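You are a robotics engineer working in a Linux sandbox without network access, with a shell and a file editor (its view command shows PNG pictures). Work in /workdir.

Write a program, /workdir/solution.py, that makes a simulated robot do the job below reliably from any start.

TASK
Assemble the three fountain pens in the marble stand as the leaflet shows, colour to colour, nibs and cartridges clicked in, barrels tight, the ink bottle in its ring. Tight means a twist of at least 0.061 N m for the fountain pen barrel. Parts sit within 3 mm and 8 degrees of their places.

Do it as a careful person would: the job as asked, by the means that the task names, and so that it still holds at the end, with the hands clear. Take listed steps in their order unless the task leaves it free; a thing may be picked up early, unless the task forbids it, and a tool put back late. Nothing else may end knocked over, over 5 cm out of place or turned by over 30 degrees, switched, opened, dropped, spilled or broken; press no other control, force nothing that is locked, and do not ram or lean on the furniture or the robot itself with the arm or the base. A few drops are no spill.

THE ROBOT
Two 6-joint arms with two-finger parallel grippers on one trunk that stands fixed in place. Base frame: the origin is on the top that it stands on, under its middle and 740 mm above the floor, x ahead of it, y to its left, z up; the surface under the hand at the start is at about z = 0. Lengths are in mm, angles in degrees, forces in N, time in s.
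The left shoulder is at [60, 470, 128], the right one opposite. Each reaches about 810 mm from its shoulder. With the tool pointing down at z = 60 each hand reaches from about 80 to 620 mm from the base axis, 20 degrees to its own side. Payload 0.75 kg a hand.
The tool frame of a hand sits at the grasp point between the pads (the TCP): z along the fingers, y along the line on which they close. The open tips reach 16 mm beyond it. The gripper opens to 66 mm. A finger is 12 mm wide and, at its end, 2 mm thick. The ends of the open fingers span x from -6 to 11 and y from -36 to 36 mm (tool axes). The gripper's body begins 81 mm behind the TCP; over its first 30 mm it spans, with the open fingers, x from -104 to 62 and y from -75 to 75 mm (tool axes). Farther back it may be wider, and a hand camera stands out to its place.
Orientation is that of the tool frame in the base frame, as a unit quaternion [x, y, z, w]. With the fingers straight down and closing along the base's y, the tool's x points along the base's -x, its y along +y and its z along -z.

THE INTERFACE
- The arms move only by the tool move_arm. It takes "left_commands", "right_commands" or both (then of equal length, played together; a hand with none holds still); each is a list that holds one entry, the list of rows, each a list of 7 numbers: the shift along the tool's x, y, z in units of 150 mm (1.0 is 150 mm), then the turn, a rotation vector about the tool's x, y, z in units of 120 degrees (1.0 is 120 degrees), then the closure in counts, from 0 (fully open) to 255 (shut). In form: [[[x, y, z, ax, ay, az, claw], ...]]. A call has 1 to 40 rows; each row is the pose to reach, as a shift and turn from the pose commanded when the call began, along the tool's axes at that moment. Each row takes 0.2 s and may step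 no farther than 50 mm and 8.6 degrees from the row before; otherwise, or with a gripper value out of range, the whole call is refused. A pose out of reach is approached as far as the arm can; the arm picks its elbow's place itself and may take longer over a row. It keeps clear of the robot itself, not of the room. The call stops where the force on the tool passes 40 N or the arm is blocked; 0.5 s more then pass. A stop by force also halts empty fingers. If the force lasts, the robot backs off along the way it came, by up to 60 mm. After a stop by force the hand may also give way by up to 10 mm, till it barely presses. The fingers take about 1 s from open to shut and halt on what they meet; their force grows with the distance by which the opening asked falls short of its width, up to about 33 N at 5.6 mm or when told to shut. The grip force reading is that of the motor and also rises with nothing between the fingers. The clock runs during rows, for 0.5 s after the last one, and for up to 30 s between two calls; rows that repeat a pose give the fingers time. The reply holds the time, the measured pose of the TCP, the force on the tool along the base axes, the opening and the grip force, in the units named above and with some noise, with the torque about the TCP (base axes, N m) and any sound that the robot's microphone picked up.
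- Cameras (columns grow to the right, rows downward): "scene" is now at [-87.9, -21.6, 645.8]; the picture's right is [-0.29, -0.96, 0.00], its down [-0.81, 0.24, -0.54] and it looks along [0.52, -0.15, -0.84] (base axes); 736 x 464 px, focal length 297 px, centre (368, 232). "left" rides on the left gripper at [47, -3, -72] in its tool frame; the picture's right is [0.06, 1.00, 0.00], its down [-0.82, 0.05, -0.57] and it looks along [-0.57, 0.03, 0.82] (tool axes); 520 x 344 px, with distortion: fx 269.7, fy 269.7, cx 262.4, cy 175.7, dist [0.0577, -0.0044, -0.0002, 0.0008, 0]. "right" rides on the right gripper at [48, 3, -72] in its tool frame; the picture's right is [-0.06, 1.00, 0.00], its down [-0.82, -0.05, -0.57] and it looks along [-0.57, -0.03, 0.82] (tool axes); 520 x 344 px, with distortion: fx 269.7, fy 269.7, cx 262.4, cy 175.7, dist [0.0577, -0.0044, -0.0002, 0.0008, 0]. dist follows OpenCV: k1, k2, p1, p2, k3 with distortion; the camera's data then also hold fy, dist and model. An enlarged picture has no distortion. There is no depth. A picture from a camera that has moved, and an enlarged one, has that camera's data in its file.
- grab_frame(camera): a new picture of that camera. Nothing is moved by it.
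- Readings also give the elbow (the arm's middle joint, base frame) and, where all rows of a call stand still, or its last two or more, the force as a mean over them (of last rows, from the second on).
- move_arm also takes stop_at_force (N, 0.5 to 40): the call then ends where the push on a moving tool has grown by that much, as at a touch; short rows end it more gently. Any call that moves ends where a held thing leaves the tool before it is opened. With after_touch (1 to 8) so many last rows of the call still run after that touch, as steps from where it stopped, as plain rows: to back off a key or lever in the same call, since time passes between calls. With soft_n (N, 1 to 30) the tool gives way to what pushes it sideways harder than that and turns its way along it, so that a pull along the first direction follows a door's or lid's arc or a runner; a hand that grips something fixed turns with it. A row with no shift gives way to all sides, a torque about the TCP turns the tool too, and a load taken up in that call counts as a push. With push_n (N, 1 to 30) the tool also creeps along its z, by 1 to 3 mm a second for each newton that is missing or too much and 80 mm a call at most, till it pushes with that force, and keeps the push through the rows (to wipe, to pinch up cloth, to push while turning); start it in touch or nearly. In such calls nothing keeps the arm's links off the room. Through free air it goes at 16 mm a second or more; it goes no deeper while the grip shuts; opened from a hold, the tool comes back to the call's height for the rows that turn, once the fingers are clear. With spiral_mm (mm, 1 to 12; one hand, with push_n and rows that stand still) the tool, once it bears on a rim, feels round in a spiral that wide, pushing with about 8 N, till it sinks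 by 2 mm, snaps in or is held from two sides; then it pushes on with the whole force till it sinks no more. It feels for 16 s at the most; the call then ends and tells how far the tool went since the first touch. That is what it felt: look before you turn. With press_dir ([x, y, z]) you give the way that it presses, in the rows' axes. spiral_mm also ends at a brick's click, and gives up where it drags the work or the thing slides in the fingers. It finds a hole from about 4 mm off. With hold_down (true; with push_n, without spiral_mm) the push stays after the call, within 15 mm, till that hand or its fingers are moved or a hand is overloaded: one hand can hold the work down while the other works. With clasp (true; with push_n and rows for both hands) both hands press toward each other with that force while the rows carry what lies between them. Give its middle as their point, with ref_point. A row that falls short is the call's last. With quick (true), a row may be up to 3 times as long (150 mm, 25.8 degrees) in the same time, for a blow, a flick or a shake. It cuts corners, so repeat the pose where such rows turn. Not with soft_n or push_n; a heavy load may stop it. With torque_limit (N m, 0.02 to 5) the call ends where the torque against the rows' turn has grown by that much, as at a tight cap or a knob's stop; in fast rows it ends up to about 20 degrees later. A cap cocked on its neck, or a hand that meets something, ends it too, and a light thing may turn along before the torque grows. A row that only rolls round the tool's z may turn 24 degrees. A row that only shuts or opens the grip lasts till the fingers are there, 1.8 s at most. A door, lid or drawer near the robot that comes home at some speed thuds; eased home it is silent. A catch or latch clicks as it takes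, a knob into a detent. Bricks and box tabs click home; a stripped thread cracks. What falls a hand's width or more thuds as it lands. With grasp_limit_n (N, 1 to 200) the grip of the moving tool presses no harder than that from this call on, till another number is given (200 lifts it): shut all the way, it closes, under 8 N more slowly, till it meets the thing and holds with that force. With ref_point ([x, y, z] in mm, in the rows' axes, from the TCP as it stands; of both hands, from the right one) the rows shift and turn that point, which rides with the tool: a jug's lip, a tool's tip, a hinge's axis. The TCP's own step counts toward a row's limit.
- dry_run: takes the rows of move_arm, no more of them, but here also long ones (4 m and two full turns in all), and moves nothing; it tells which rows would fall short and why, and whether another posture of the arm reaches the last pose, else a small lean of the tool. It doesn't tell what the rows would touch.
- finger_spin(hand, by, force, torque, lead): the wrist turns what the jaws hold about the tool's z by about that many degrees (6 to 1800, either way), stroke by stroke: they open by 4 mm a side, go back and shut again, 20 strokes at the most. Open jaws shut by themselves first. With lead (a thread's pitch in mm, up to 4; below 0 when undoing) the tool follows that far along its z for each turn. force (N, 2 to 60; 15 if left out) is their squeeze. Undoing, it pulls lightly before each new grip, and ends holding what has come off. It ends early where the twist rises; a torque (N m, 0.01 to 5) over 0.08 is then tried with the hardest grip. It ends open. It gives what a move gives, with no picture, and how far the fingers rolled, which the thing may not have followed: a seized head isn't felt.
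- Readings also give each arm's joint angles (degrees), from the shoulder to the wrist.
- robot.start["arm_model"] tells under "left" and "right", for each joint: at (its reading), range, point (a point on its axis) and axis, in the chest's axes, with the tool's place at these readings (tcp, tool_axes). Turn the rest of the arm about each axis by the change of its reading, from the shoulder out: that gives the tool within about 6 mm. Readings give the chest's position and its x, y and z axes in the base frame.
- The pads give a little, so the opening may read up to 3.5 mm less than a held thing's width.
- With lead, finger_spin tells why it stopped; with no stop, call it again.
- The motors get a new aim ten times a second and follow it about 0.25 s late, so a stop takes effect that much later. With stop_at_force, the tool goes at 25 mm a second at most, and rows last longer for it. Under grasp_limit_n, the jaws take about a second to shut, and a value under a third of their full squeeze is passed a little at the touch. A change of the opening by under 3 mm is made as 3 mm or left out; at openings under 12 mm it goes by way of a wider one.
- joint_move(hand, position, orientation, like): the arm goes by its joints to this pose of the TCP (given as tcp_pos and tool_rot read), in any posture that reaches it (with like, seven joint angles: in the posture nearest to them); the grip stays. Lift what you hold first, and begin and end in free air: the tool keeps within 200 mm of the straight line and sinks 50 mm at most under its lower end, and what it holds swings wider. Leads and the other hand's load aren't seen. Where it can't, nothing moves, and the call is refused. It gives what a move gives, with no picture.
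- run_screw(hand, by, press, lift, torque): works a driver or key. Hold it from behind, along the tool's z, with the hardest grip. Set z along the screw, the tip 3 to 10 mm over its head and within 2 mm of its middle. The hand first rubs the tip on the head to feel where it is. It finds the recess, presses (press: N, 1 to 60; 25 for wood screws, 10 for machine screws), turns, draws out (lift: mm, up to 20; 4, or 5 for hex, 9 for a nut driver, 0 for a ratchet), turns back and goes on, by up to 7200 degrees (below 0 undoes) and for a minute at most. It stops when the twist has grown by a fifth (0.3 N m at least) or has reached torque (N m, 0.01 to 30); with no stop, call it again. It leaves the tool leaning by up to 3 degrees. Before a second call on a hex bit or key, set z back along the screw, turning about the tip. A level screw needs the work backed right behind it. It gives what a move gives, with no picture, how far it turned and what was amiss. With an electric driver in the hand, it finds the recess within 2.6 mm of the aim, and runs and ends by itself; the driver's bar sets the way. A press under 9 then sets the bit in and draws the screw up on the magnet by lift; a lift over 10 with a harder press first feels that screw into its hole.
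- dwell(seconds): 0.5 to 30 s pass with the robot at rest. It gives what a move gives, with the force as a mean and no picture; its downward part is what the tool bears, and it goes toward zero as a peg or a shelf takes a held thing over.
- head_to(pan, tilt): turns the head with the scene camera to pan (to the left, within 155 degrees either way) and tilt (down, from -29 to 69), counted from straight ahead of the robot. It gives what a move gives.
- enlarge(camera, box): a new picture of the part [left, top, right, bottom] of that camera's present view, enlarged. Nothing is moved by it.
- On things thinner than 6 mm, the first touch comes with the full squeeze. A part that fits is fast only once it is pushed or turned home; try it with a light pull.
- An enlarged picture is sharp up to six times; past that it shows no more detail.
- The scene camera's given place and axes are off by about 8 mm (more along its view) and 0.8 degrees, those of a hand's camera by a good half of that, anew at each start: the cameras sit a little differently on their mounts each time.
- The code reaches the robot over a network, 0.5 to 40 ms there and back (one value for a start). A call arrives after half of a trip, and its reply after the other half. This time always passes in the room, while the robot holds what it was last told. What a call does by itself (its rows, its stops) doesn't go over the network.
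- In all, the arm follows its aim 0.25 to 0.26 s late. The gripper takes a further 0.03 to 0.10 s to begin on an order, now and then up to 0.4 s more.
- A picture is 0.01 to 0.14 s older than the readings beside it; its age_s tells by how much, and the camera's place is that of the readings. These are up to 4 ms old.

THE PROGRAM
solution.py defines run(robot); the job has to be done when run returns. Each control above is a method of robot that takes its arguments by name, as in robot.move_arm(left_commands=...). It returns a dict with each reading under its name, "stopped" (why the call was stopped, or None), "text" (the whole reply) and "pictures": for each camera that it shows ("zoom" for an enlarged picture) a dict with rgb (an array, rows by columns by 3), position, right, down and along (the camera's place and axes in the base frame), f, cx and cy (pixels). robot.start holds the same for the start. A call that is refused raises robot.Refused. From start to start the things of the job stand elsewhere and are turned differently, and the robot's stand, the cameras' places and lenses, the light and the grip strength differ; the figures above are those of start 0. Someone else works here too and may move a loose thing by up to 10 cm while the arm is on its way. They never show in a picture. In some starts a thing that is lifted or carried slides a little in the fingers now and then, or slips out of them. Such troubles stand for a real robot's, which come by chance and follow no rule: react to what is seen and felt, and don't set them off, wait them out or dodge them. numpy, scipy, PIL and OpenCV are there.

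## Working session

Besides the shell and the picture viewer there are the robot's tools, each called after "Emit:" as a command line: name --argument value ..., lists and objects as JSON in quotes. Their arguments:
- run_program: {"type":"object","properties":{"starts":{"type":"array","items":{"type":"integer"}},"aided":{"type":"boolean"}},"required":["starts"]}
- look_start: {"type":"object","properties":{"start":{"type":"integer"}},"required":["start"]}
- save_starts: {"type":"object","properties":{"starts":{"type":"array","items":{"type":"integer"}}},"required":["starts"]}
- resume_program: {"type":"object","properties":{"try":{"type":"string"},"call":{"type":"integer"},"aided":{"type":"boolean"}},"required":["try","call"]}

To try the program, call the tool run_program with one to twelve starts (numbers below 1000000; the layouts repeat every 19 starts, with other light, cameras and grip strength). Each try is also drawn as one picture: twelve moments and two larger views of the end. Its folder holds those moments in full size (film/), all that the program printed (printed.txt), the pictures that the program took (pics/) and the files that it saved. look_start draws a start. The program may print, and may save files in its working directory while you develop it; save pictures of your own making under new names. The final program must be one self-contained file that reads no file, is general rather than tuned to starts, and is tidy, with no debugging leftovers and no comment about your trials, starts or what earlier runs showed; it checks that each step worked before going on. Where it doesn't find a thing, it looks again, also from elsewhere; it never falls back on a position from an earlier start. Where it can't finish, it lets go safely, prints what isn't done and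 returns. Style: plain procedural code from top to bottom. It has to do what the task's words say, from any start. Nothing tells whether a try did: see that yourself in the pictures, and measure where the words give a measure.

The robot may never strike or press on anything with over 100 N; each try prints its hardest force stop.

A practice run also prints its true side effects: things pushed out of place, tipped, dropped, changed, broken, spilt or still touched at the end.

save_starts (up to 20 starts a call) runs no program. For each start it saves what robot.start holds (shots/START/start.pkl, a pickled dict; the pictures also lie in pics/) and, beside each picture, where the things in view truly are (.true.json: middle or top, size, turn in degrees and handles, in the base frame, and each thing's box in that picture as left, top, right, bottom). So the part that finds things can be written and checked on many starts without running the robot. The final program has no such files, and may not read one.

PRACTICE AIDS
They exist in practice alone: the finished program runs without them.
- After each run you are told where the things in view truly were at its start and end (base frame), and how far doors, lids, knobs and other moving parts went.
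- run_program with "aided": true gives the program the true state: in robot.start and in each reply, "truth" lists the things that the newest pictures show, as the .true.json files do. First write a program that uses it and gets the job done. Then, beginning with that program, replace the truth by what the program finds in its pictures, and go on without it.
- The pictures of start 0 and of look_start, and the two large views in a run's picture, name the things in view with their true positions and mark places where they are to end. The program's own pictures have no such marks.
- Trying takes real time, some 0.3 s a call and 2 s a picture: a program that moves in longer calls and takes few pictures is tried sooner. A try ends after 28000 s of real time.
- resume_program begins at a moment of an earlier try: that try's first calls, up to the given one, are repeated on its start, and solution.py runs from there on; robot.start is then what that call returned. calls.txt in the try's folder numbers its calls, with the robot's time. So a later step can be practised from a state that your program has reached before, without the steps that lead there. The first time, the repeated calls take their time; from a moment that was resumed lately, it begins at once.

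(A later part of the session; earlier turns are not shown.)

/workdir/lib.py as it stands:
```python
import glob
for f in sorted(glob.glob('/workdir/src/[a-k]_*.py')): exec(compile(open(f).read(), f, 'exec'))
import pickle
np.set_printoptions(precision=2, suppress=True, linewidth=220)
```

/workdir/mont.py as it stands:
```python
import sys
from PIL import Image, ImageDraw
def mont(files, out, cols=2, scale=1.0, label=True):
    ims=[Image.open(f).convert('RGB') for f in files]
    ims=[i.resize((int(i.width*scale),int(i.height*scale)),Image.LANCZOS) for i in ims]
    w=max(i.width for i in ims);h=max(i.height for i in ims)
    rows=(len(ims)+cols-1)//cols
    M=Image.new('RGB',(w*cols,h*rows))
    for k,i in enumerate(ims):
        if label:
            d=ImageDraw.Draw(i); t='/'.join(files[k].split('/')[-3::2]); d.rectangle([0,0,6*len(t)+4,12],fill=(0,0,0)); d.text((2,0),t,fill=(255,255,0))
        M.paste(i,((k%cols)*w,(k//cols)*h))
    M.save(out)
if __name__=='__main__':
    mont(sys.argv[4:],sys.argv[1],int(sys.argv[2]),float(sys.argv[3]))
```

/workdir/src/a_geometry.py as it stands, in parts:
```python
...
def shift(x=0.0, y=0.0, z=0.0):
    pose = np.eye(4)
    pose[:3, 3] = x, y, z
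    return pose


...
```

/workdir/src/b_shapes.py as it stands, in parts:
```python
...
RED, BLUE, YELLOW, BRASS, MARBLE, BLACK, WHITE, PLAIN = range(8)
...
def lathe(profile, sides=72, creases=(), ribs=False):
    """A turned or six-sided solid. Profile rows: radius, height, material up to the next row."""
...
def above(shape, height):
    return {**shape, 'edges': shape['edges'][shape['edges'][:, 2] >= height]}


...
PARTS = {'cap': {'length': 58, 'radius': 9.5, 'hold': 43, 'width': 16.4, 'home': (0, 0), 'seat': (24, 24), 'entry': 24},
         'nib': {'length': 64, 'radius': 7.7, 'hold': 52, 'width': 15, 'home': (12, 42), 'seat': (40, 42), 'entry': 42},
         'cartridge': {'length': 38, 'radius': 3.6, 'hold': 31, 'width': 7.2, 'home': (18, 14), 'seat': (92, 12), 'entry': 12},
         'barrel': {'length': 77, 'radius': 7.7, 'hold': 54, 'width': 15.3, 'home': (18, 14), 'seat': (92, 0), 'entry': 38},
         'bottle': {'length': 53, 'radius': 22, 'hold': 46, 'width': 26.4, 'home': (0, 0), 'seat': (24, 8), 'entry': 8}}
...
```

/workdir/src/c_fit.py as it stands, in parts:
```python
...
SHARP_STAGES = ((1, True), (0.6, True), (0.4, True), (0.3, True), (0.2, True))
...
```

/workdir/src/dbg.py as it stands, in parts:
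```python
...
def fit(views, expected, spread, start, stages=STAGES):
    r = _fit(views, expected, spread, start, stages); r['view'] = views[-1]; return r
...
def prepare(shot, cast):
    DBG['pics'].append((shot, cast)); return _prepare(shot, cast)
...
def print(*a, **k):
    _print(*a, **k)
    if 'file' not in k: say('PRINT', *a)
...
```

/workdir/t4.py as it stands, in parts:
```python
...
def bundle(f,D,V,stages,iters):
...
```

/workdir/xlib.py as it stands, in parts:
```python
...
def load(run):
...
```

```bash
cd /workdir && python3 mont.py tmp/a.png 3 1.0 runs/023_start9/fit_0{49,50,51,53,55,57}.jpg; cat h1.py; python3 -c "
import pickle
d=pickle.load(open('runs/023_start9/m_049.pkl','rb'))
T=d['truth']; T=T['things'] if isinstance(T,dict) else T
for t in T: print({k:v for k,v in t.items() if k!='box'})
" | cut -c1-260 | head -30
```

```text
# offline: refit dumped measurements from perturbed starts
from lib import *
import glob,sys,time
def shape_of(m):
    k,c=m['kind'],m['colour']
    if k=='stand': return stand_shape()
    S=part_shape(k,c)
    if k=='cap' and m['length']>60: S=joined([S,placed(part_shape('nib',c),shift(z=16))])
    if k=='cap' and m['length']>90: S=joined([S,placed(part_shape('cartridge',c),shift(z=68))])
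    return S if m['held'] else above(S,m['sunk'])
def refit(m,expected):
    S=shape_of(m); pic=prepare(*m['shots'][0]); spread=m['spread']; B=m['blockers'].astype(float)
    points=outline(S,expected,NOTHING)['point']; lever=twist_map(inv(shift(*points.mean(0))))[:3]
    doubt=2.5*np.sqrt(np.linalg.eigvalsh(lever@spread@lever.T)[-1])+1
    r=best_fit(pic,S,expected,spread,B,doubt*pic['f']/max(apply(expected,points.mean(0))[2],30),np.ptp(points,axis=0).max())
    r['ok']=colours_agree(pic,S,r['pose'],B); r['mid']=points.mean(0); return r
if __name__=='__main__':
  rng=np.random.default_rng(0)
  for g in sum((sorted(glob.glob(a)) for a in sys.argv[1:]),[]):
    m=pickle.load(open(g,'rb')); t0=time.time(); r0=refit(m,m['expected']); out=''
    for k in range(3):
        e=r0['pose']@from_twist(np.linalg.cholesky(m['spread'])@rng.normal(size=6)*0.8); r=refit(m,e); out+=' | %.2f d%.1f'%(r['match'],norm(apply(r['pose'],r0['mid'])-apply(r0['pose'],r0['mid'])))
    print(g[5:],m['kind'],m['colour'],'H'*m['held'],'was %.2f now %.2f'%(m['match'],r0['match']),'' if r0['ok'] else 'COLOUR',out,'%.1fs'%((time.time()-t0)/4),flush=True)
{'name': 'marble pen stand', 'centre': [308.0, -1.0, 24.0], 'size': [236.0, 84.0, 48.0], 'yaw': -179.0, 'tilt': 0, 'foot_top_z': [0.0, 48.0]}
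{'name': 'fountain pen cap', 'centre': [388.0, -5.0, 53.0], 'size': [16.0, 19.0, 58.0], 'yaw': 61.0, 'tilt': 0, 'foot_top_z': [24.0, 82.0]}
{'name': 'fountain pen cap', 'centre': [336.0, -6.0, 53.0], 'size': [16.0, 19.0, 58.0], 'yaw': -119.0, 'tilt': 0, 'foot_top_z': [24.0, 82.0]}
{'name': 'fountain pen cap', 'centre': [284.0, -7.0, 53.0], 'size': [16.0, 19.0, 58.0], 'yaw': -179.0, 'tilt': 0, 'foot_top_z': [24.0, 82.0]}
{'name': 'ink bottle', 'centre': [129.0, -71.0, 27.0], 'size': [44.0, 44.0, 53.0], 'yaw': 171.0, 'tilt': 0, 'foot_top_z': [0.0, 53.0]}
{'name': 'nib section', 'centre': [388.0, -5.0, 72.0], 'size': [16.0, 16.0, 64.0], 'yaw': -114.0, 'tilt': 0, 'foot_top_z': [40.0, 104.0]}
{'name': 'ink cartridge', 'centre': [388.0, -5.0, 111.0], 'size': [7.0, 7.0, 38.0], 'yaw': 122.0, 'tilt': 1, 'foot_top_z': [92.0, 130.0]}
{'name': 'fountain pen barrel', 'centre': [373.0, -5.0, 189.0], 'size': [16.0, 16.0, 77.0], 'yaw': 91.0, 'tilt': 2, 'foot_top_z': [151.0, 228.0]}
{'name': 'nib section', 'centre': [336.0, -6.0, 72.0], 'size': [16.0, 16.0, 64.0], 'yaw': 54.0, 'tilt': 0, 'foot_top_z': [40.0, 104.0]}
{'name': 'ink cartridge', 'centre': [336.0, -6.0, 111.0], 'size': [7.0, 7.0, 38.0], 'yaw': -59.0, 'tilt': 0, 'foot_top_z': [92.0, 130.0]}
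{'name': 'fountain pen barrel', 'centre': [335.0, -221.0, 57.0], 'size': [16.0, 16.0, 77.0], 'yaw': 106.0, 'tilt': 0, 'foot_top_z': [18.0, 95.0]}
{'name': 'nib section', 'centre': [284.0, -7.0, 72.0], 'size': [16.0, 16.0, 64.0], 'yaw': -100.0, 'tilt': 0, 'foot_top_z': [40.0, 104.0]}
{'name': 'ink cartridge', 'centre': [284.0, -7.0, 111.0], 'size': [7.0, 7.0, 38.0], 'yaw': -73.0, 'tilt': 1, 'foot_top_z': [92.0, 130.0]}
{'name': 'fountain pen barrel', 'centre': [311.0, -134.0, 57.0], 'size': [16.0, 16.0, 77.0], 'yaw': 106.0, 'tilt': 0, 'foot_top_z': [18.0, 95.0]}
{'name': 'fountain pen leaflet', 'centre': [598.0, -91.0, 133.0], 'size': [420.0, 193.0, 265.0], 'yaw': -84.0, 'tilt': 0, 'foot_top_z': [0.0, 265.0]}
{'name': 'cartridge holder', 'centre': [297.0, -185.0, 16.0], 'size': [144.0, 100.0, 32.0], 'yaw': -74.0, 'tilt': 0, 'foot_top_z': [0.0, 32.0]}
```

View /workdir/tmp/a.png

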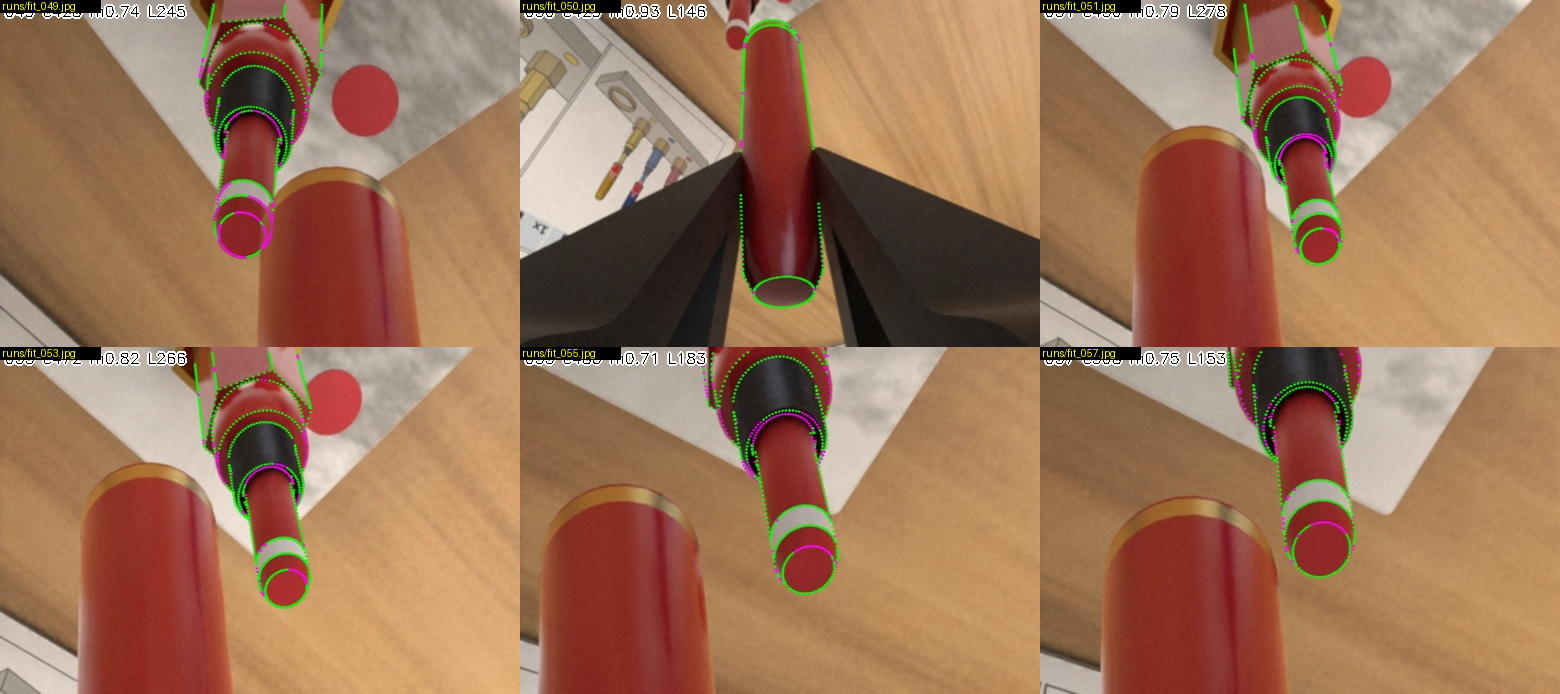

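```bash
cd /workdir && cat > z1.py <<'EOF'
import re,sys,glob,collections
import numpy as np
for d in sys.argv[1:]:
    step='';out=collections.OrderedDict()
    for l in open(d+'/trace.txt'):
        m=re.search(r'=== (?:\w+ )?(\w+)  t=',l)
        if m: step=m.group(1); n=0
        m=re.search(r'(look|load) #(\d+) (.*?) ?m(\d\.\d+).*est-true \[(.*?)\]',l)
        if m:
            v=[float(x) for x in m.group(5).split()]
            out.setdefault((step,m.group(3).split(' ')[-1] if m.group(1)=='look' else 'LOAD'),[]).append(v[2])
    print(d)
    for k,v in out.items(): print('  ',k,' '.join('%.1f'%x for x in v))
EOF
python3 z1.py runs/023_start{0,1,9,14}
```

```text
runs/023_start0
   ('cap', 'stand') 1.7 -0.4 0.2 -0.4 -0.9 -0.6 6.5 -3.7 1.4 -0.5 -0.1
   ('cap', 'cap') -0.2 -0.2 0.5 0.6 -0.9 -1.3
   ('cap', 'LOAD') -0.5 -0.2 0.0
   ('nib', 'nib') -0.4 0.7 0.7 -1.3 -0.0 -0.4
   ('nib', 'cap') 0.3 -0.6 -0.5
   ('nib', 'LOAD') 0.9 -0.7 -0.4
   ('cartridge', 'cartridge') -0.3 -0.8 0.5 -0.1 1.5 1.3
   ('cartridge', 'cap') -0.6 -0.2 0.3
   ('cartridge', 'LOAD') -0.3 0.6 0.4
   ('barrel', 'barrel') 0.3 0.2 1.1 0.2 -0.3 -1.0 0.8 1.0 0.9 0.1 1.5 0.9
   ('barrel', 'cap') 0.2 1.0 1.5
   ('barrel', 'LOAD') -0.3 0.1 0.2
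   ('bottle', 'bottle') -1.4 -1.7
   ('bottle', 'stand') -1.4
   ('bottle', 'LOAD') 0.6
runs/023_start1
   ('cap', 'stand') 0.7 -1.1 -0.1 -0.2 -0.2 -1.6 -0.0 0.0 -0.9 -0.4 -0.2
   ('cap', 'cap') 0.5 0.3 -0.9 -0.8 -1.2 -2.0
   ('cap', 'LOAD') 0.7 -0.5 -1.0
   ('nib', 'nib') 1.0 0.4 1.1 0.6 0.6 0.1
   ('nib', 'cap') -0.2 -0.4 -0.5
   ('nib', 'LOAD') 0.5 -0.3 -0.6
   ('cartridge', 'cartridge') 1.0 0.4 2.1 1.5 2.0 1.7
   ('cartridge', 'cap') -0.2 1.0 1.4
   ('cartridge', 'LOAD') -0.3 1.6 2.4
   ('barrel', 'barrel') 0.7 -0.0 1.4 0.9 0.5 -0.4 1.3 0.9 1.2 0.5 1.8 1.8
   ('barrel', 'cap') 1.7 0.7 0.1 1.0
   ('barrel', 'LOAD') -0.7 -0.2 -0.9 0.2
   ('bottle', 'bottle') 0.1 -0.6
   ('bottle', 'stand') -0.4
   ('bottle', 'LOAD') -0.3
runs/023_start9
   ('cap', 'stand') 2.0 0.9 -1.8 -0.1 -0.7 -1.1 -1.6 -0.2 0.1 -0.7 0.0
   ('cap', 'cap') -2.3 -2.2 0.2 -0.2 -0.6 -0.8
   ('cap', 'LOAD') 0.3 1.0 -0.5
   ('nib', 'nib') -0.2 -0.1 -0.5 -0.5 0.3 -0.3
   ('nib', 'cap') -0.8 -0.4 0.7
   ('nib', 'LOAD') 0.1 1.1 -0.6
   ('cartridge', 'cartridge') 2.8 2.5 2.7 2.4 2.8 2.7
   ('cartridge', 'cap') 0.7 0.6 0.8 0.7
   ('cartridge', 'LOAD') 0.9 0.9 0.8 1.3
   ('barrel', 'barrel') 1.8 0.4
   ('barrel', 'cap') 0.9 1.4 1.3 2.1 1.9
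   ('barrel', 'LOAD') 0.4 0.1 -0.0 -0.7 0.1
runs/023_start14
   ('cap', 'stand') 3.4 -1.3 0.7 -0.2 -0.1 0.2 0.1
   ('cap', 'cap') -0.9 -1.1 -1.8 -1.9 -0.3 -0.4
   ('cap', 'LOAD') 2.2 0.3 0.7
   ('nib', 'nib') 0.3 -0.0 -0.0 -0.6 0.0 -0.5
   ('nib', 'cap') 0.6 0.2 -0.1
   ('nib', 'LOAD') 0.7 0.5 0.9
   ('cartridge', 'stand') -0.7 -1.6 0.9 -0.2
   ('cartridge', 'cartridge') 1.0 0.4 1.4 1.3 2.1 1.5
   ('cartridge', 'cap') 0.3 1.0 1.2
   ('cartridge', 'LOAD') 0.8 1.2 1.8
   ('barrel', 'barrel') 0.4 -0.2 1.4 0.8 1.8 1.0 1.3 1.1 1.1 0.9 1.1 0.5
   ('barrel', 'cap') 0.3
   ('barrel', 'LOAD') 2.2
```

```bash
cd /workdir && cat t5.py; cat lib.py; cat src/x1.py src/x2.py
```

```text
from t4 import *
def cap(d,c):
    rm,rb,zb=d; r=8.0
    return joined([lathe([(0,0,c),(6.45,0,c),(r,1.4,c),(r,58,c),(rm-.5,58,c)],6,(3,),True),lathe([(rm+.3,58,c),(rm,58,c),(rb,zb,c),(rb,40,c)],creases=(1,2))])
V=[]
for g in sorted(glob.glob('runs/020*/m_*.pkl')):
    m=pickle.load(open(g,'rb'))
    if m['kind']=='cap' and m['match']>.5: V.append(dict(pic=prepare(*m['shots'][-1]),c=m['colour'],T0=m['expected'],T=m['result'],S=m['spread'],B=m['blockers'],cam=m['camera']))
D=[6.9,5.9,57]
for st in(.5,.3,.2): D=bundle(cap,D,V,((st,True),),3)
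print([round((v['cam']@v['T'])[2,3],1) for v in V])
ims=[draw(v['pic'],cap(D,v['c']),v['T'],v['B']) for v in V[:12]]
cv2.imwrite('tmp/a.png',np.vstack([np.hstack(ims[:6]),np.hstack(ims[6:])])[:,:,::-1])
import glob
for f in sorted(glob.glob('/workdir/src/[a-k]_*.py')): exec(compile(open(f).read(), f, 'exec'))
import pickle
np.set_printoptions(precision=2, suppress=True, linewidth=220)
def run(robot):
    robot = Spy(robot); cell = {'robot': robot, 'now': robot.start, 'things': [], 'fixtures': {'far': [box(np.eye(4), (430, -900, 0), (900, 900, 270))], 'all': [box(np.eye(4), (0, -900, 0), (900, 900, 100))]}}
    cell['arms'] = [new_arm(n, robot.start) for n in ('left', 'right')]
    rows = table_picture(cell)
    pickle.dump(rows, open('tiles.pkl', 'wb'))
    print([[(s['rgb'].shape, round(s['f'], 1), round(s['cx'], 1), round(s['cy'], 1)) for s in r] for r in rows][0][0])
    for arm in cell['arms']:
        r = find_mount(cell, arm); print('%.2f' % r['match'], to_twist(inv(arm['stated_mount']) @ arm['mount']))
def _run(robot):
    cell = new_cell(robot); arm = cell['arms'][0]; park(cell, cell['arms'][1]); park(cell, arm)
    np.set_printoptions(formatter={'float': lambda v: '%5.2f' % v})
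    def show(tag):
        P = read_pose(cell['now'], arm); say(tag, 'lead', joints(arm, arm['aim']) - joints(arm, P), 'cart', arm['aim'][:3, 3] - P[:3, 3])
    for place in ((250, 120, 190), (330, 0, 150)):
        goal = pointing_down(place, -50); travel(cell, arm, shift(z=30) @ goal); move(cell, arm, goal); show('arrive')
        for k in range(4): command(cell, 'dwell', seconds=1); show('dwell')
        for k in range(14): play(cell, arm, [arm['aim']]); show('row1')
        for k in range(5): play(cell, arm, [arm['aim']] * 15); show('row15')
        for k in range(3): command(cell, 'dwell', seconds=5); show('dwell5')
        for k in range(14): play(cell, arm, [shift(z=-2) @ arm['aim']]); show('down2')
        for k in range(14): play(cell, arm, [shift(z=2) @ arm['aim']]); show('up2')
```

```bash
cd /workdir && cat t4.py; python3 - <<'EOF'
import pickle,glob
fs=[]
for g in sorted(glob.glob('runs/023_start[09]/m_*.pkl')):
    m=pickle.load(open(g,'rb'))
    if m['kind']=='cartridge': fs.append(g.replace('m_','fit_').replace('.pkl','.jpg'))
import os
os.system('python3 mont.py tmp/a.png 3 1.0 '+' '.join(fs[:3]+fs[9:12]))
EOF
```

```text
from lib import *
import glob,sys
def cap(d,c):
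    r,ch,chz,rm,rb,zb=d
    return joined([lathe([(0,0,c),(r-ch,0,c),(r,chz,c),(r,58,c),(rm-.5,58,c)],6,(1,2,3),True),lathe([(rm+.3,58,c),(rm,58,c),(rb,zb,c),(rb,40,c)],creases=(1,2))])
def nib(d,c):
    zg,r0,r1,r2,r3,z3,rt,zt,rk,rb,zb,z2=d
    return lathe([(0,0,BRASS),(.2,0,BRASS),(.2,zg,BLACK),(r0,zg,BLACK),(r1,z2,c),(r2,z2,c),(r3,z3,c),(rt,z3,BLACK),(rt,zt,BLACK),(rk,64,BLACK),(rb,zb,c),(rb,52,c)][2:],creases=(4,7))
def cart(d,c):
    r0,z0,r,z1,z2,z3,r3=d
    return lathe([(0,0,c),(r0,0,c),(r,z0,c),(r,z1,WHITE),(r,z2,c),(r,z3,c),(r3,38,c),(0,38,c)],creases=(1,6))
def barrel(d,c):
    r0,za,zb,r1,r2,z2,r3,z3,r4=d
    return lathe([(6,0,c),(r0,0,c),(r0,za,BRASS),(r0,zb,c),(r1,25,c),(r2,z2,c),(r3,z3,c),(r4,77,c),(0,77,c)],creases=(7,))
K=dict(cap=(cap,[7.9,1.5,1.5,6.55,5.6,57]),nib=(nib,[20,4.4,5.4,7.9,7.4,52,5.5,63,4.8,3.9,63,42]),cartridge=(cart,[2.3,3.4,3.6,30.1,34.4,36.1,2.8]),barrel=(barrel,[7.7,.6,3.0,7.7,7.67,50.1,6.6,74.1,4.55]))
SH=dict(cap=('010_start14','cap',RED),nib=('010_start14','nib',YELLOW),cartridge=('013_start14','cart',YELLOW),barrel=('014_start14','barrel',YELLOW))
def bundle(f,D,V,stages,iters):
    D=np.array(D,float); D0=D.copy(); n=len(D)
    for it in range(iters):
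        H=np.eye(n)/1.0; b=H@(D0-D); keep=[]; cache={}
        for v in V:
            if v['c'] not in cache:
                S=f(D,v['c']); dS=[]
                for k in range(n):
                    for e in(1e-4,-1e-4):
                        d=D.copy(); d[k]+=e; E=f(d,v['c'])['edges']
                        if E.shape==S['edges'].shape: break
                    dS.append((E[:,:3]-S['edges'][:,:3])/e)
                cache[v['c']]=S,np.stack(dS,-1)
            S,dS=cache[v['c']]
            r=fit([(v['pic'],S,v['B'])],v['T0'],v['S'],v['T'],stages); v['T']=r['pose']; v['m']=r['match']
            mm,fine=stages[-1]; m=in_picture(v['pic'],outline(S,v['T'],v['B']),v['T'],not fine); reach=max(2,round(mm*v['pic']['f']/apply(v['T'],[0,0,40])[2])); m=find_edges(v['pic'],m,reach,fine)
            res,J=misfit(v['pic'],m,v['T']); J=np.c_[J,np.einsum('ij,ijk->ik',J[:,:3],dS[m['index']])]; sc=max(.7,reach*.4); w=m['clear']*m['weight']/(sc+res**2/sc)**2
            A=J.T@(J*w[:,None]); c=J.T@(w*res); pr=inv(v['S']); A[:6,:6]+=pr; c[:6]-=pr@to_twist(inv(v['T0'])@v['T'])
            Kk=np.linalg.solve(A[:6,:6],A[:6,6:]); H+=A[6:,6:]-A[6:,:6]@Kk; b+=c[6:]-Kk.T@c[:6]; keep.append(Kk)
        dx=np.linalg.solve(H,b); D+=dx
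        for v,Kk in zip(V,keep): v['T']=v['T']@from_twist(-Kk@dx)
    print(D,'sd',np.sqrt(np.diag(inv(H))),'m',np.array([v['m'] for v in V])); return D
def draw(pic,S,T,B):
    im=np.clip(pic['rgb'],0,255).astype(np.uint8).copy(); m=in_picture(pic,outline(S,T,B),T,False); m=find_edges(pic,m,2,True); miss=misfit(pic,m,T)[0]
    for p,ok in zip(m['pixel'],(np.abs(miss)<1)&(m['clear']>.3)): cv2.circle(im,(int(p[0]*8),int(p[1]*8)),5,(0,255,0) if ok else (255,0,255),-1,cv2.LINE_AA,3)
    u=int(np.clip(m['pixel'][:,0].mean()-110,0,300)); return im[:,u:u+220]
if __name__=='__main__':
  rows=[]
  for kind,(f,D) in K.items():
    run,tag,c=SH[kind]; V=[]
    for k in range(3):
        p,T=pickle.load(open(f'runs/{run}/show_{tag}_{k}.pkl','rb')); sp=np.diag(np.array([6,6,6,3,3,3.])**2); S=f(D,c)
        T1=slide_onto(p,S,T,NOTHING,60); V.append(dict(pic=p,c=c,T0=T,T=fit([(p,S,NOTHING)],T,sp,T1)['pose'],S=sp,B=NOTHING))
    for g in sorted(glob.glob('runs/01[34]*/m_*.pkl')):
        m=pickle.load(open(g,'rb'))
        if m['kind']==kind: V.append(dict(pic=prepare(m['shots'][-1]),c=m['colour'],T0=m['expected'],T=m['result'],S=m['spread'],B=m['blockers']))
    print(kind); D=bundle(f,D,V,((1,False),(.6,True)),3); D=bundle(f,D,V,((.4,True),),3); D=bundle(f,D,V,((.25,True),),3)
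    ims=[draw(v['pic'],f(D,v['c']),v['T'],v['B']) for v in V[:8]]; rows.append(np.hstack(ims+[0*ims[0]]*(8-len(ims))))
  cv2.imwrite('tmp/a.png',np.vstack(rows)[:,:,::-1])
```

View /workdir/tmp/a.png

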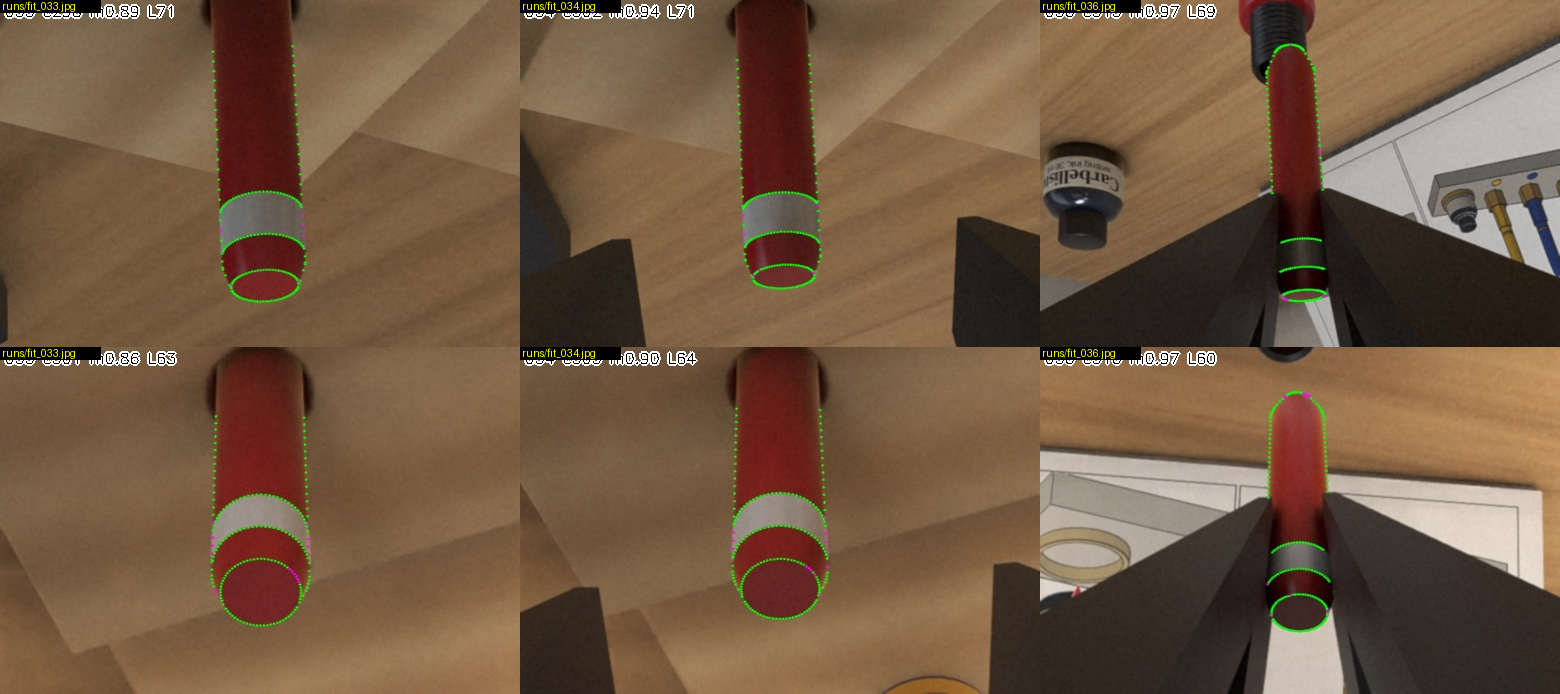

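```bash
cd /workdir && cat > t6.py <<'EOF'
from t4 import *
def cartf(d,c):
    r0,z0,r,z1,z2,z3,r3=d
    return lathe([(0,0,c),(r0,0,c),(r,z0,c),(r,z1,WHITE),(r,z2,c),(r,z3,c),(r3,38,c),(0,38,c)],creases=(6,))
def nibf(d,c):
    zg,r0,r1,r2,r3,z3,rt,zt,rk,rb,zb,z2=d
    return lathe([(0,zg,BLACK),(r0,zg,BLACK),(r1,z2,c),(r2,z2,c),(r3,z3,c),(rt,z3,BLACK),(rt,zt,BLACK),(rk,64,BLACK),(rb,zb,c),(rb,52,c)],creases=(4,7))
def barf(d,c):
    r0,zb,r2,z2,r3,z3,r4=d
    return lathe([(5.8,0,c),(r0,0,BRASS),(r0,zb,c),(r2,z2,c),(r3,z3,c),(r4,77,c),(0,77,c)],creases=(5,))
K=dict(cartridge=(cartf,[2.3,3.2,3.62,31,35,36,2.95]),nib=(nibf,[19.6,4.32,5.41,7.76,7.35,51.9,5.55,62.6,4.83,4,63.2,41.9]),barrel=(barf,[7.7,2.7,7.66,49.5,6.62,73,4.85]))
for kind in sys.argv[1:]:
    f,D=K[kind]; V=[]
    for g in sorted(glob.glob('runs/023*/m_*.pkl')):
        m=pickle.load(open(g,'rb'))
        if m['kind']!=kind or m['match']<.6: continue
        T=m['result']; W=m['camera']@T; S=m['spread'].copy(); T0=T.copy(); z=W[2,3]
        if not m['held']:
            rest=PARTS[kind]['home'][0]
            if abs(z-rest)>6: continue
            ray=W[:3,3]-m['camera'][:3,3]; T0=inv(m['camera'])@shift(*ray*(rest-z)/ray[2])@W
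            S[2,:]=0; S[:,2]=0; S[2,2]=0.2**2
        V.append(dict(pic=prepare(*m['shots'][-1]),c=m['colour'],T0=T0,T=T,S=S,B=m['blockers'].astype(float),cam=m['camera'],held=m['held'],sp=m['spread'],z=z))
        V[-1]['pic']['maps']=None
    for st in(.3,.2): D=bundle(f,D,V,((st,True),),3)
    out=[]
    for v in V:
        if not v['held']:
            r=fit([(v['pic'],above(f(D,v['c']),PARTS[kind]['home'][1]),v['B'])],v['T0'],v['sp'],v['T'],SHARP_STAGES); out.append(((v['cam']@r['pose'])[2,3]-PARTS[kind]['home'][0],v['z']-PARTS[kind]['home'][0]))
    print(kind,np.round(out,1).T)
EOF
python3 t6.py cartridge nib barrel | cut -c1-200 | sed 's/ m \[.*//' 
```

```text
Traceback (most recent call last):
  File "/workdir/t6.py", line 25, in <module>
    for st in(.3,.2): D=bundle(f,D,V,((st,True),),3)
                        ~~~~~~^^^^^^^^^^^^^^^^^^^^^^
  File "/workdir/t4.py", line 31, in bundle
    r=fit([(v['pic'],S,v['B'])],v['T0'],v['S'],v['T'],stages); v['T']=r['pose']; v['m']=r['match']
  File "/workdir/src/c_fit.py", line 190, in fit
    pose, prior = start, inv(spread)
                         ~~~^^^^^^^^
numpy.linalg.LinAlgError: Singular matrix
```

```bash
cd /workdir && sed -i "s/S=m\['spread'\].copy()/S=m['spread'].astype(float)/" t6.py && python3 t6.py cartridge nib barrel | cut -c1-200 | sed 's/ m \[.*//' 
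```

```text
[ 2.34  3.08  3.68 30.94 34.95 35.85  2.99] sd [0.09 0.14 0.01 0.02 0.02 0.08 0.01]
[ 2.31  3.16  3.69 30.93 34.95 35.86  2.99] sd [0.08 0.13 0.   0.02 0.02 0.06 0.01]
cartridge [[-1.  -1.1 -0.8 -0.7  0.4 -0.1 -0.3 -0.5  0.2  0.1  0.9  0.1  0.1 -0.4  0.   0.1  0.6  0.2  1.6  1.   1.8  1.2  1.6  1.2]
 [-0.1 -0.7  0.4  0.1  1.9  1.2  0.9  0.3  1.8  1.6  2.6  1.7  1.5  0.7  1.5  1.5  2.2  1.6  2.9  2.5  3.3  2.7  3.3  2.8]]
[19.76  4.35  5.59  7.78  7.36 51.99  5.57 62.67  4.85  4.02 63.16 42.35] sd [0.17 0.02 0.04 0.01 0.01 0.03 0.01 0.03 0.   0.   0.01 0.07]
[19.83  4.36  5.6   7.78  7.36 51.99  5.56 62.71  4.85  4.02 63.16 42.38] sd [0.15 0.02 0.04 0.01 0.   0.03 0.   0.02 0.   0.   0.01 0.05]
nib [[-0.1  0.1  0.7 -1.3 -0.2 -0.6  0.8  0.6  0.8  0.7  0.7  0.2 -0.1 -0.6 -0.2 -0.8 -0.2 -0.6  0.6 -0.1 -0.7 -0.4 -0.1 -0.2]
 [-0.2  0.5  1.2 -1.4 -0.  -0.5  1.3  1.   1.3  1.   0.8  0.2  0.4 -0.3  0.3 -0.5  0.3 -0.3  0.8 -0.  -0.5 -0.2  0.4  0. ]]
[ 7.77  2.89  7.69 50.88  6.7  72.92  4.9 ] sd [0.01 0.06 0.01 0.34 0.01 0.05 0.01]
[ 7.77  2.97  7.69 51.1   6.7  72.94  4.9 ] sd [0.01 0.06 0.01 0.32 0.01 0.04 0.01]
barrel [[-0.3 -0.4 -0.7 -1.3  0.2 -0.4  0.2 -0.2 -0.1 -0.6  0.8  0.   0.8 -0.3  1.   0.3]
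 [ 0.6  0.3  0.1 -0.7  1.3  0.5  1.2  0.6  0.8  0.1  1.9  1.   1.8  0.5  1.8  1.1]]
```

```bash
cd /workdir && head -30 src/x0.py | cut -c1-220; grep -n "pickle.load" -r src src_ctx3 src_ctx2 | cut -c1-200; ls runs | head -40 | tr '\n' ' '
```

```text
def down(p, yaw, tilt=0): return shift(*p) @ turn(z=yaw) @ turn(y=180 + tilt)
HEIGHT = dict(cap=58, nib=64, cartridge=38, barrel=77, bottle=53)
def setup(robot, saved=None):
    robot = Spy(robot); cell = {'robot': robot, 'now': robot.start, 'things': []}
    if saved:
        cell.update(pickle.load(open('/workdir/runs/' + saved, 'rb')))
        for t in cell['things']:
            if t['kind'] != 'stand': t['shape'] = part_shape(t['kind'], t['colour'])
    else: cell['arms'] = [new_arm(n, robot.start) for n in ('left', 'right')]
    return cell
def add(cell, kind, c, p, yaw=0):
    t = {'kind': kind, 'colour': c, 'pose': shift(*p) @ turn(z=yaw), 'shape': stand_shape() if kind == 'stand' else part_shape(kind, c)}; cell['things'].append(t); return t
def get(cell, kind, c=None): return [t for t in cell['things'] if t['kind'] == kind and c in (None, t['colour'])][0]
def rep(tag, t, pose=None):
    pose = t['pose'] if pose is None else pose; c = apply(pose, [0, 0, HEIGHT.get(t['kind'], 48) / 2]); r = DBG['fits'][-1] if DBG['fits'] else {'match': 0}
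    print(tag, '#%d m%.2f' % (len(DBG['fits']), r['match']), c, 'yaw %.1f lean' % np.degrees(np.arctan2(pose[1, 0], pose[0, 0])), np.degrees(pose[:2, 2]), 'true', true_of(t['kind'] if t['kind'] != 'cap' else 'pen cap', c
def go(cell, arm, b, z=200):
    s = tool_pose(cell, arm); a = s.copy(); a[2, 3] = max(z, a[2, 3]); c = b.copy(); c[2, 3] = max(z, c[2, 3])
    qa, qc = joints(arm, a), joints(arm, c); n = int(max(np.abs(qc - qa).max() / 3.5, norm(a[:3, 3] - c[:3, 3]) / 20)) + 1
    follow(cell, arm, straight(s, a, 20) + [a] + [links(arm, qa + (qc - qa) * k / n)[2] for k in range(1, n + 1)] + [c] + straight(c, b, 12))
def state(cell, arm):
    r = cell['now']; h = arm['name']; return 'z %.1f cmd %s F %s T %s w %.1f g %.1f %s' % (tool_pose(cell, arm)[2, 3], arm['aim'][:3, 3] - read_pose(r, arm)[:3, 3], np.array(r[h + '_force']), np.array(r[h + '_torque']), 
def descend(cell, arm, pose, step=4):
    z = tool_pose(cell, arm)[2, 3] - pose[2, 3]
    while z > 0: z = max(0, z - step); move(cell, arm, shift(z=z) @ pose)
def up(cell, arm, z): move(cell, arm, shift(z=z) @ tool_pose(cell, arm), 6)
def pick(cell, arm, t, psi, zg, tilt=0, wide=36, limit=200, px=-3):
    def G(): return t['pose'] @ turn(z=psi) @ shift(z=zg) @ turn(y=180 + tilt) @ shift(px, 0, -10)
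    set_jaws(cell, arm, 60); go(cell, arm, shift(z=55) @ G()); ok = look(cell, arm, t, [8, 8, 1, 1.5, 1.5, 8]); rep('seen', t)
    set_jaws(cell, arm, wide); move(cell, arm, shift(z=30) @ G()); look(cell, arm, t, [3, 3, 1, 1.5, 1.5, 4]); rep('seen', t)
src/x0.py:6:        cell.update(pickle.load(open('/workdir/runs/' + saved, 'rb')))
src_ctx3/x0.py:6:        cell.update(pickle.load(open('/workdir/runs/' + saved, 'rb')))
src_ctx2/x0.py:6:        cell.update(pickle.load(open('/workdir/runs/' + saved, 'rb')))
001_start0 003_start0 004_start0 005_start0 006_start1 006_start9 007_start1 008_start14 009_start14 010_start14 011_start14 011_start3 012_start14 013_start14 014_start14 015_start14 016_start14 017_start14 018_start0 018_start1 018_start2 018_start3 018_start4 018_start5 018_start6 018_start7 018_start8 018_start9 019_start10 019_start11 019_start12 019_start13 019_start14 019_start15 019_start16 019_start17 019_start18 020_start14 021_start0 021_start14 
```

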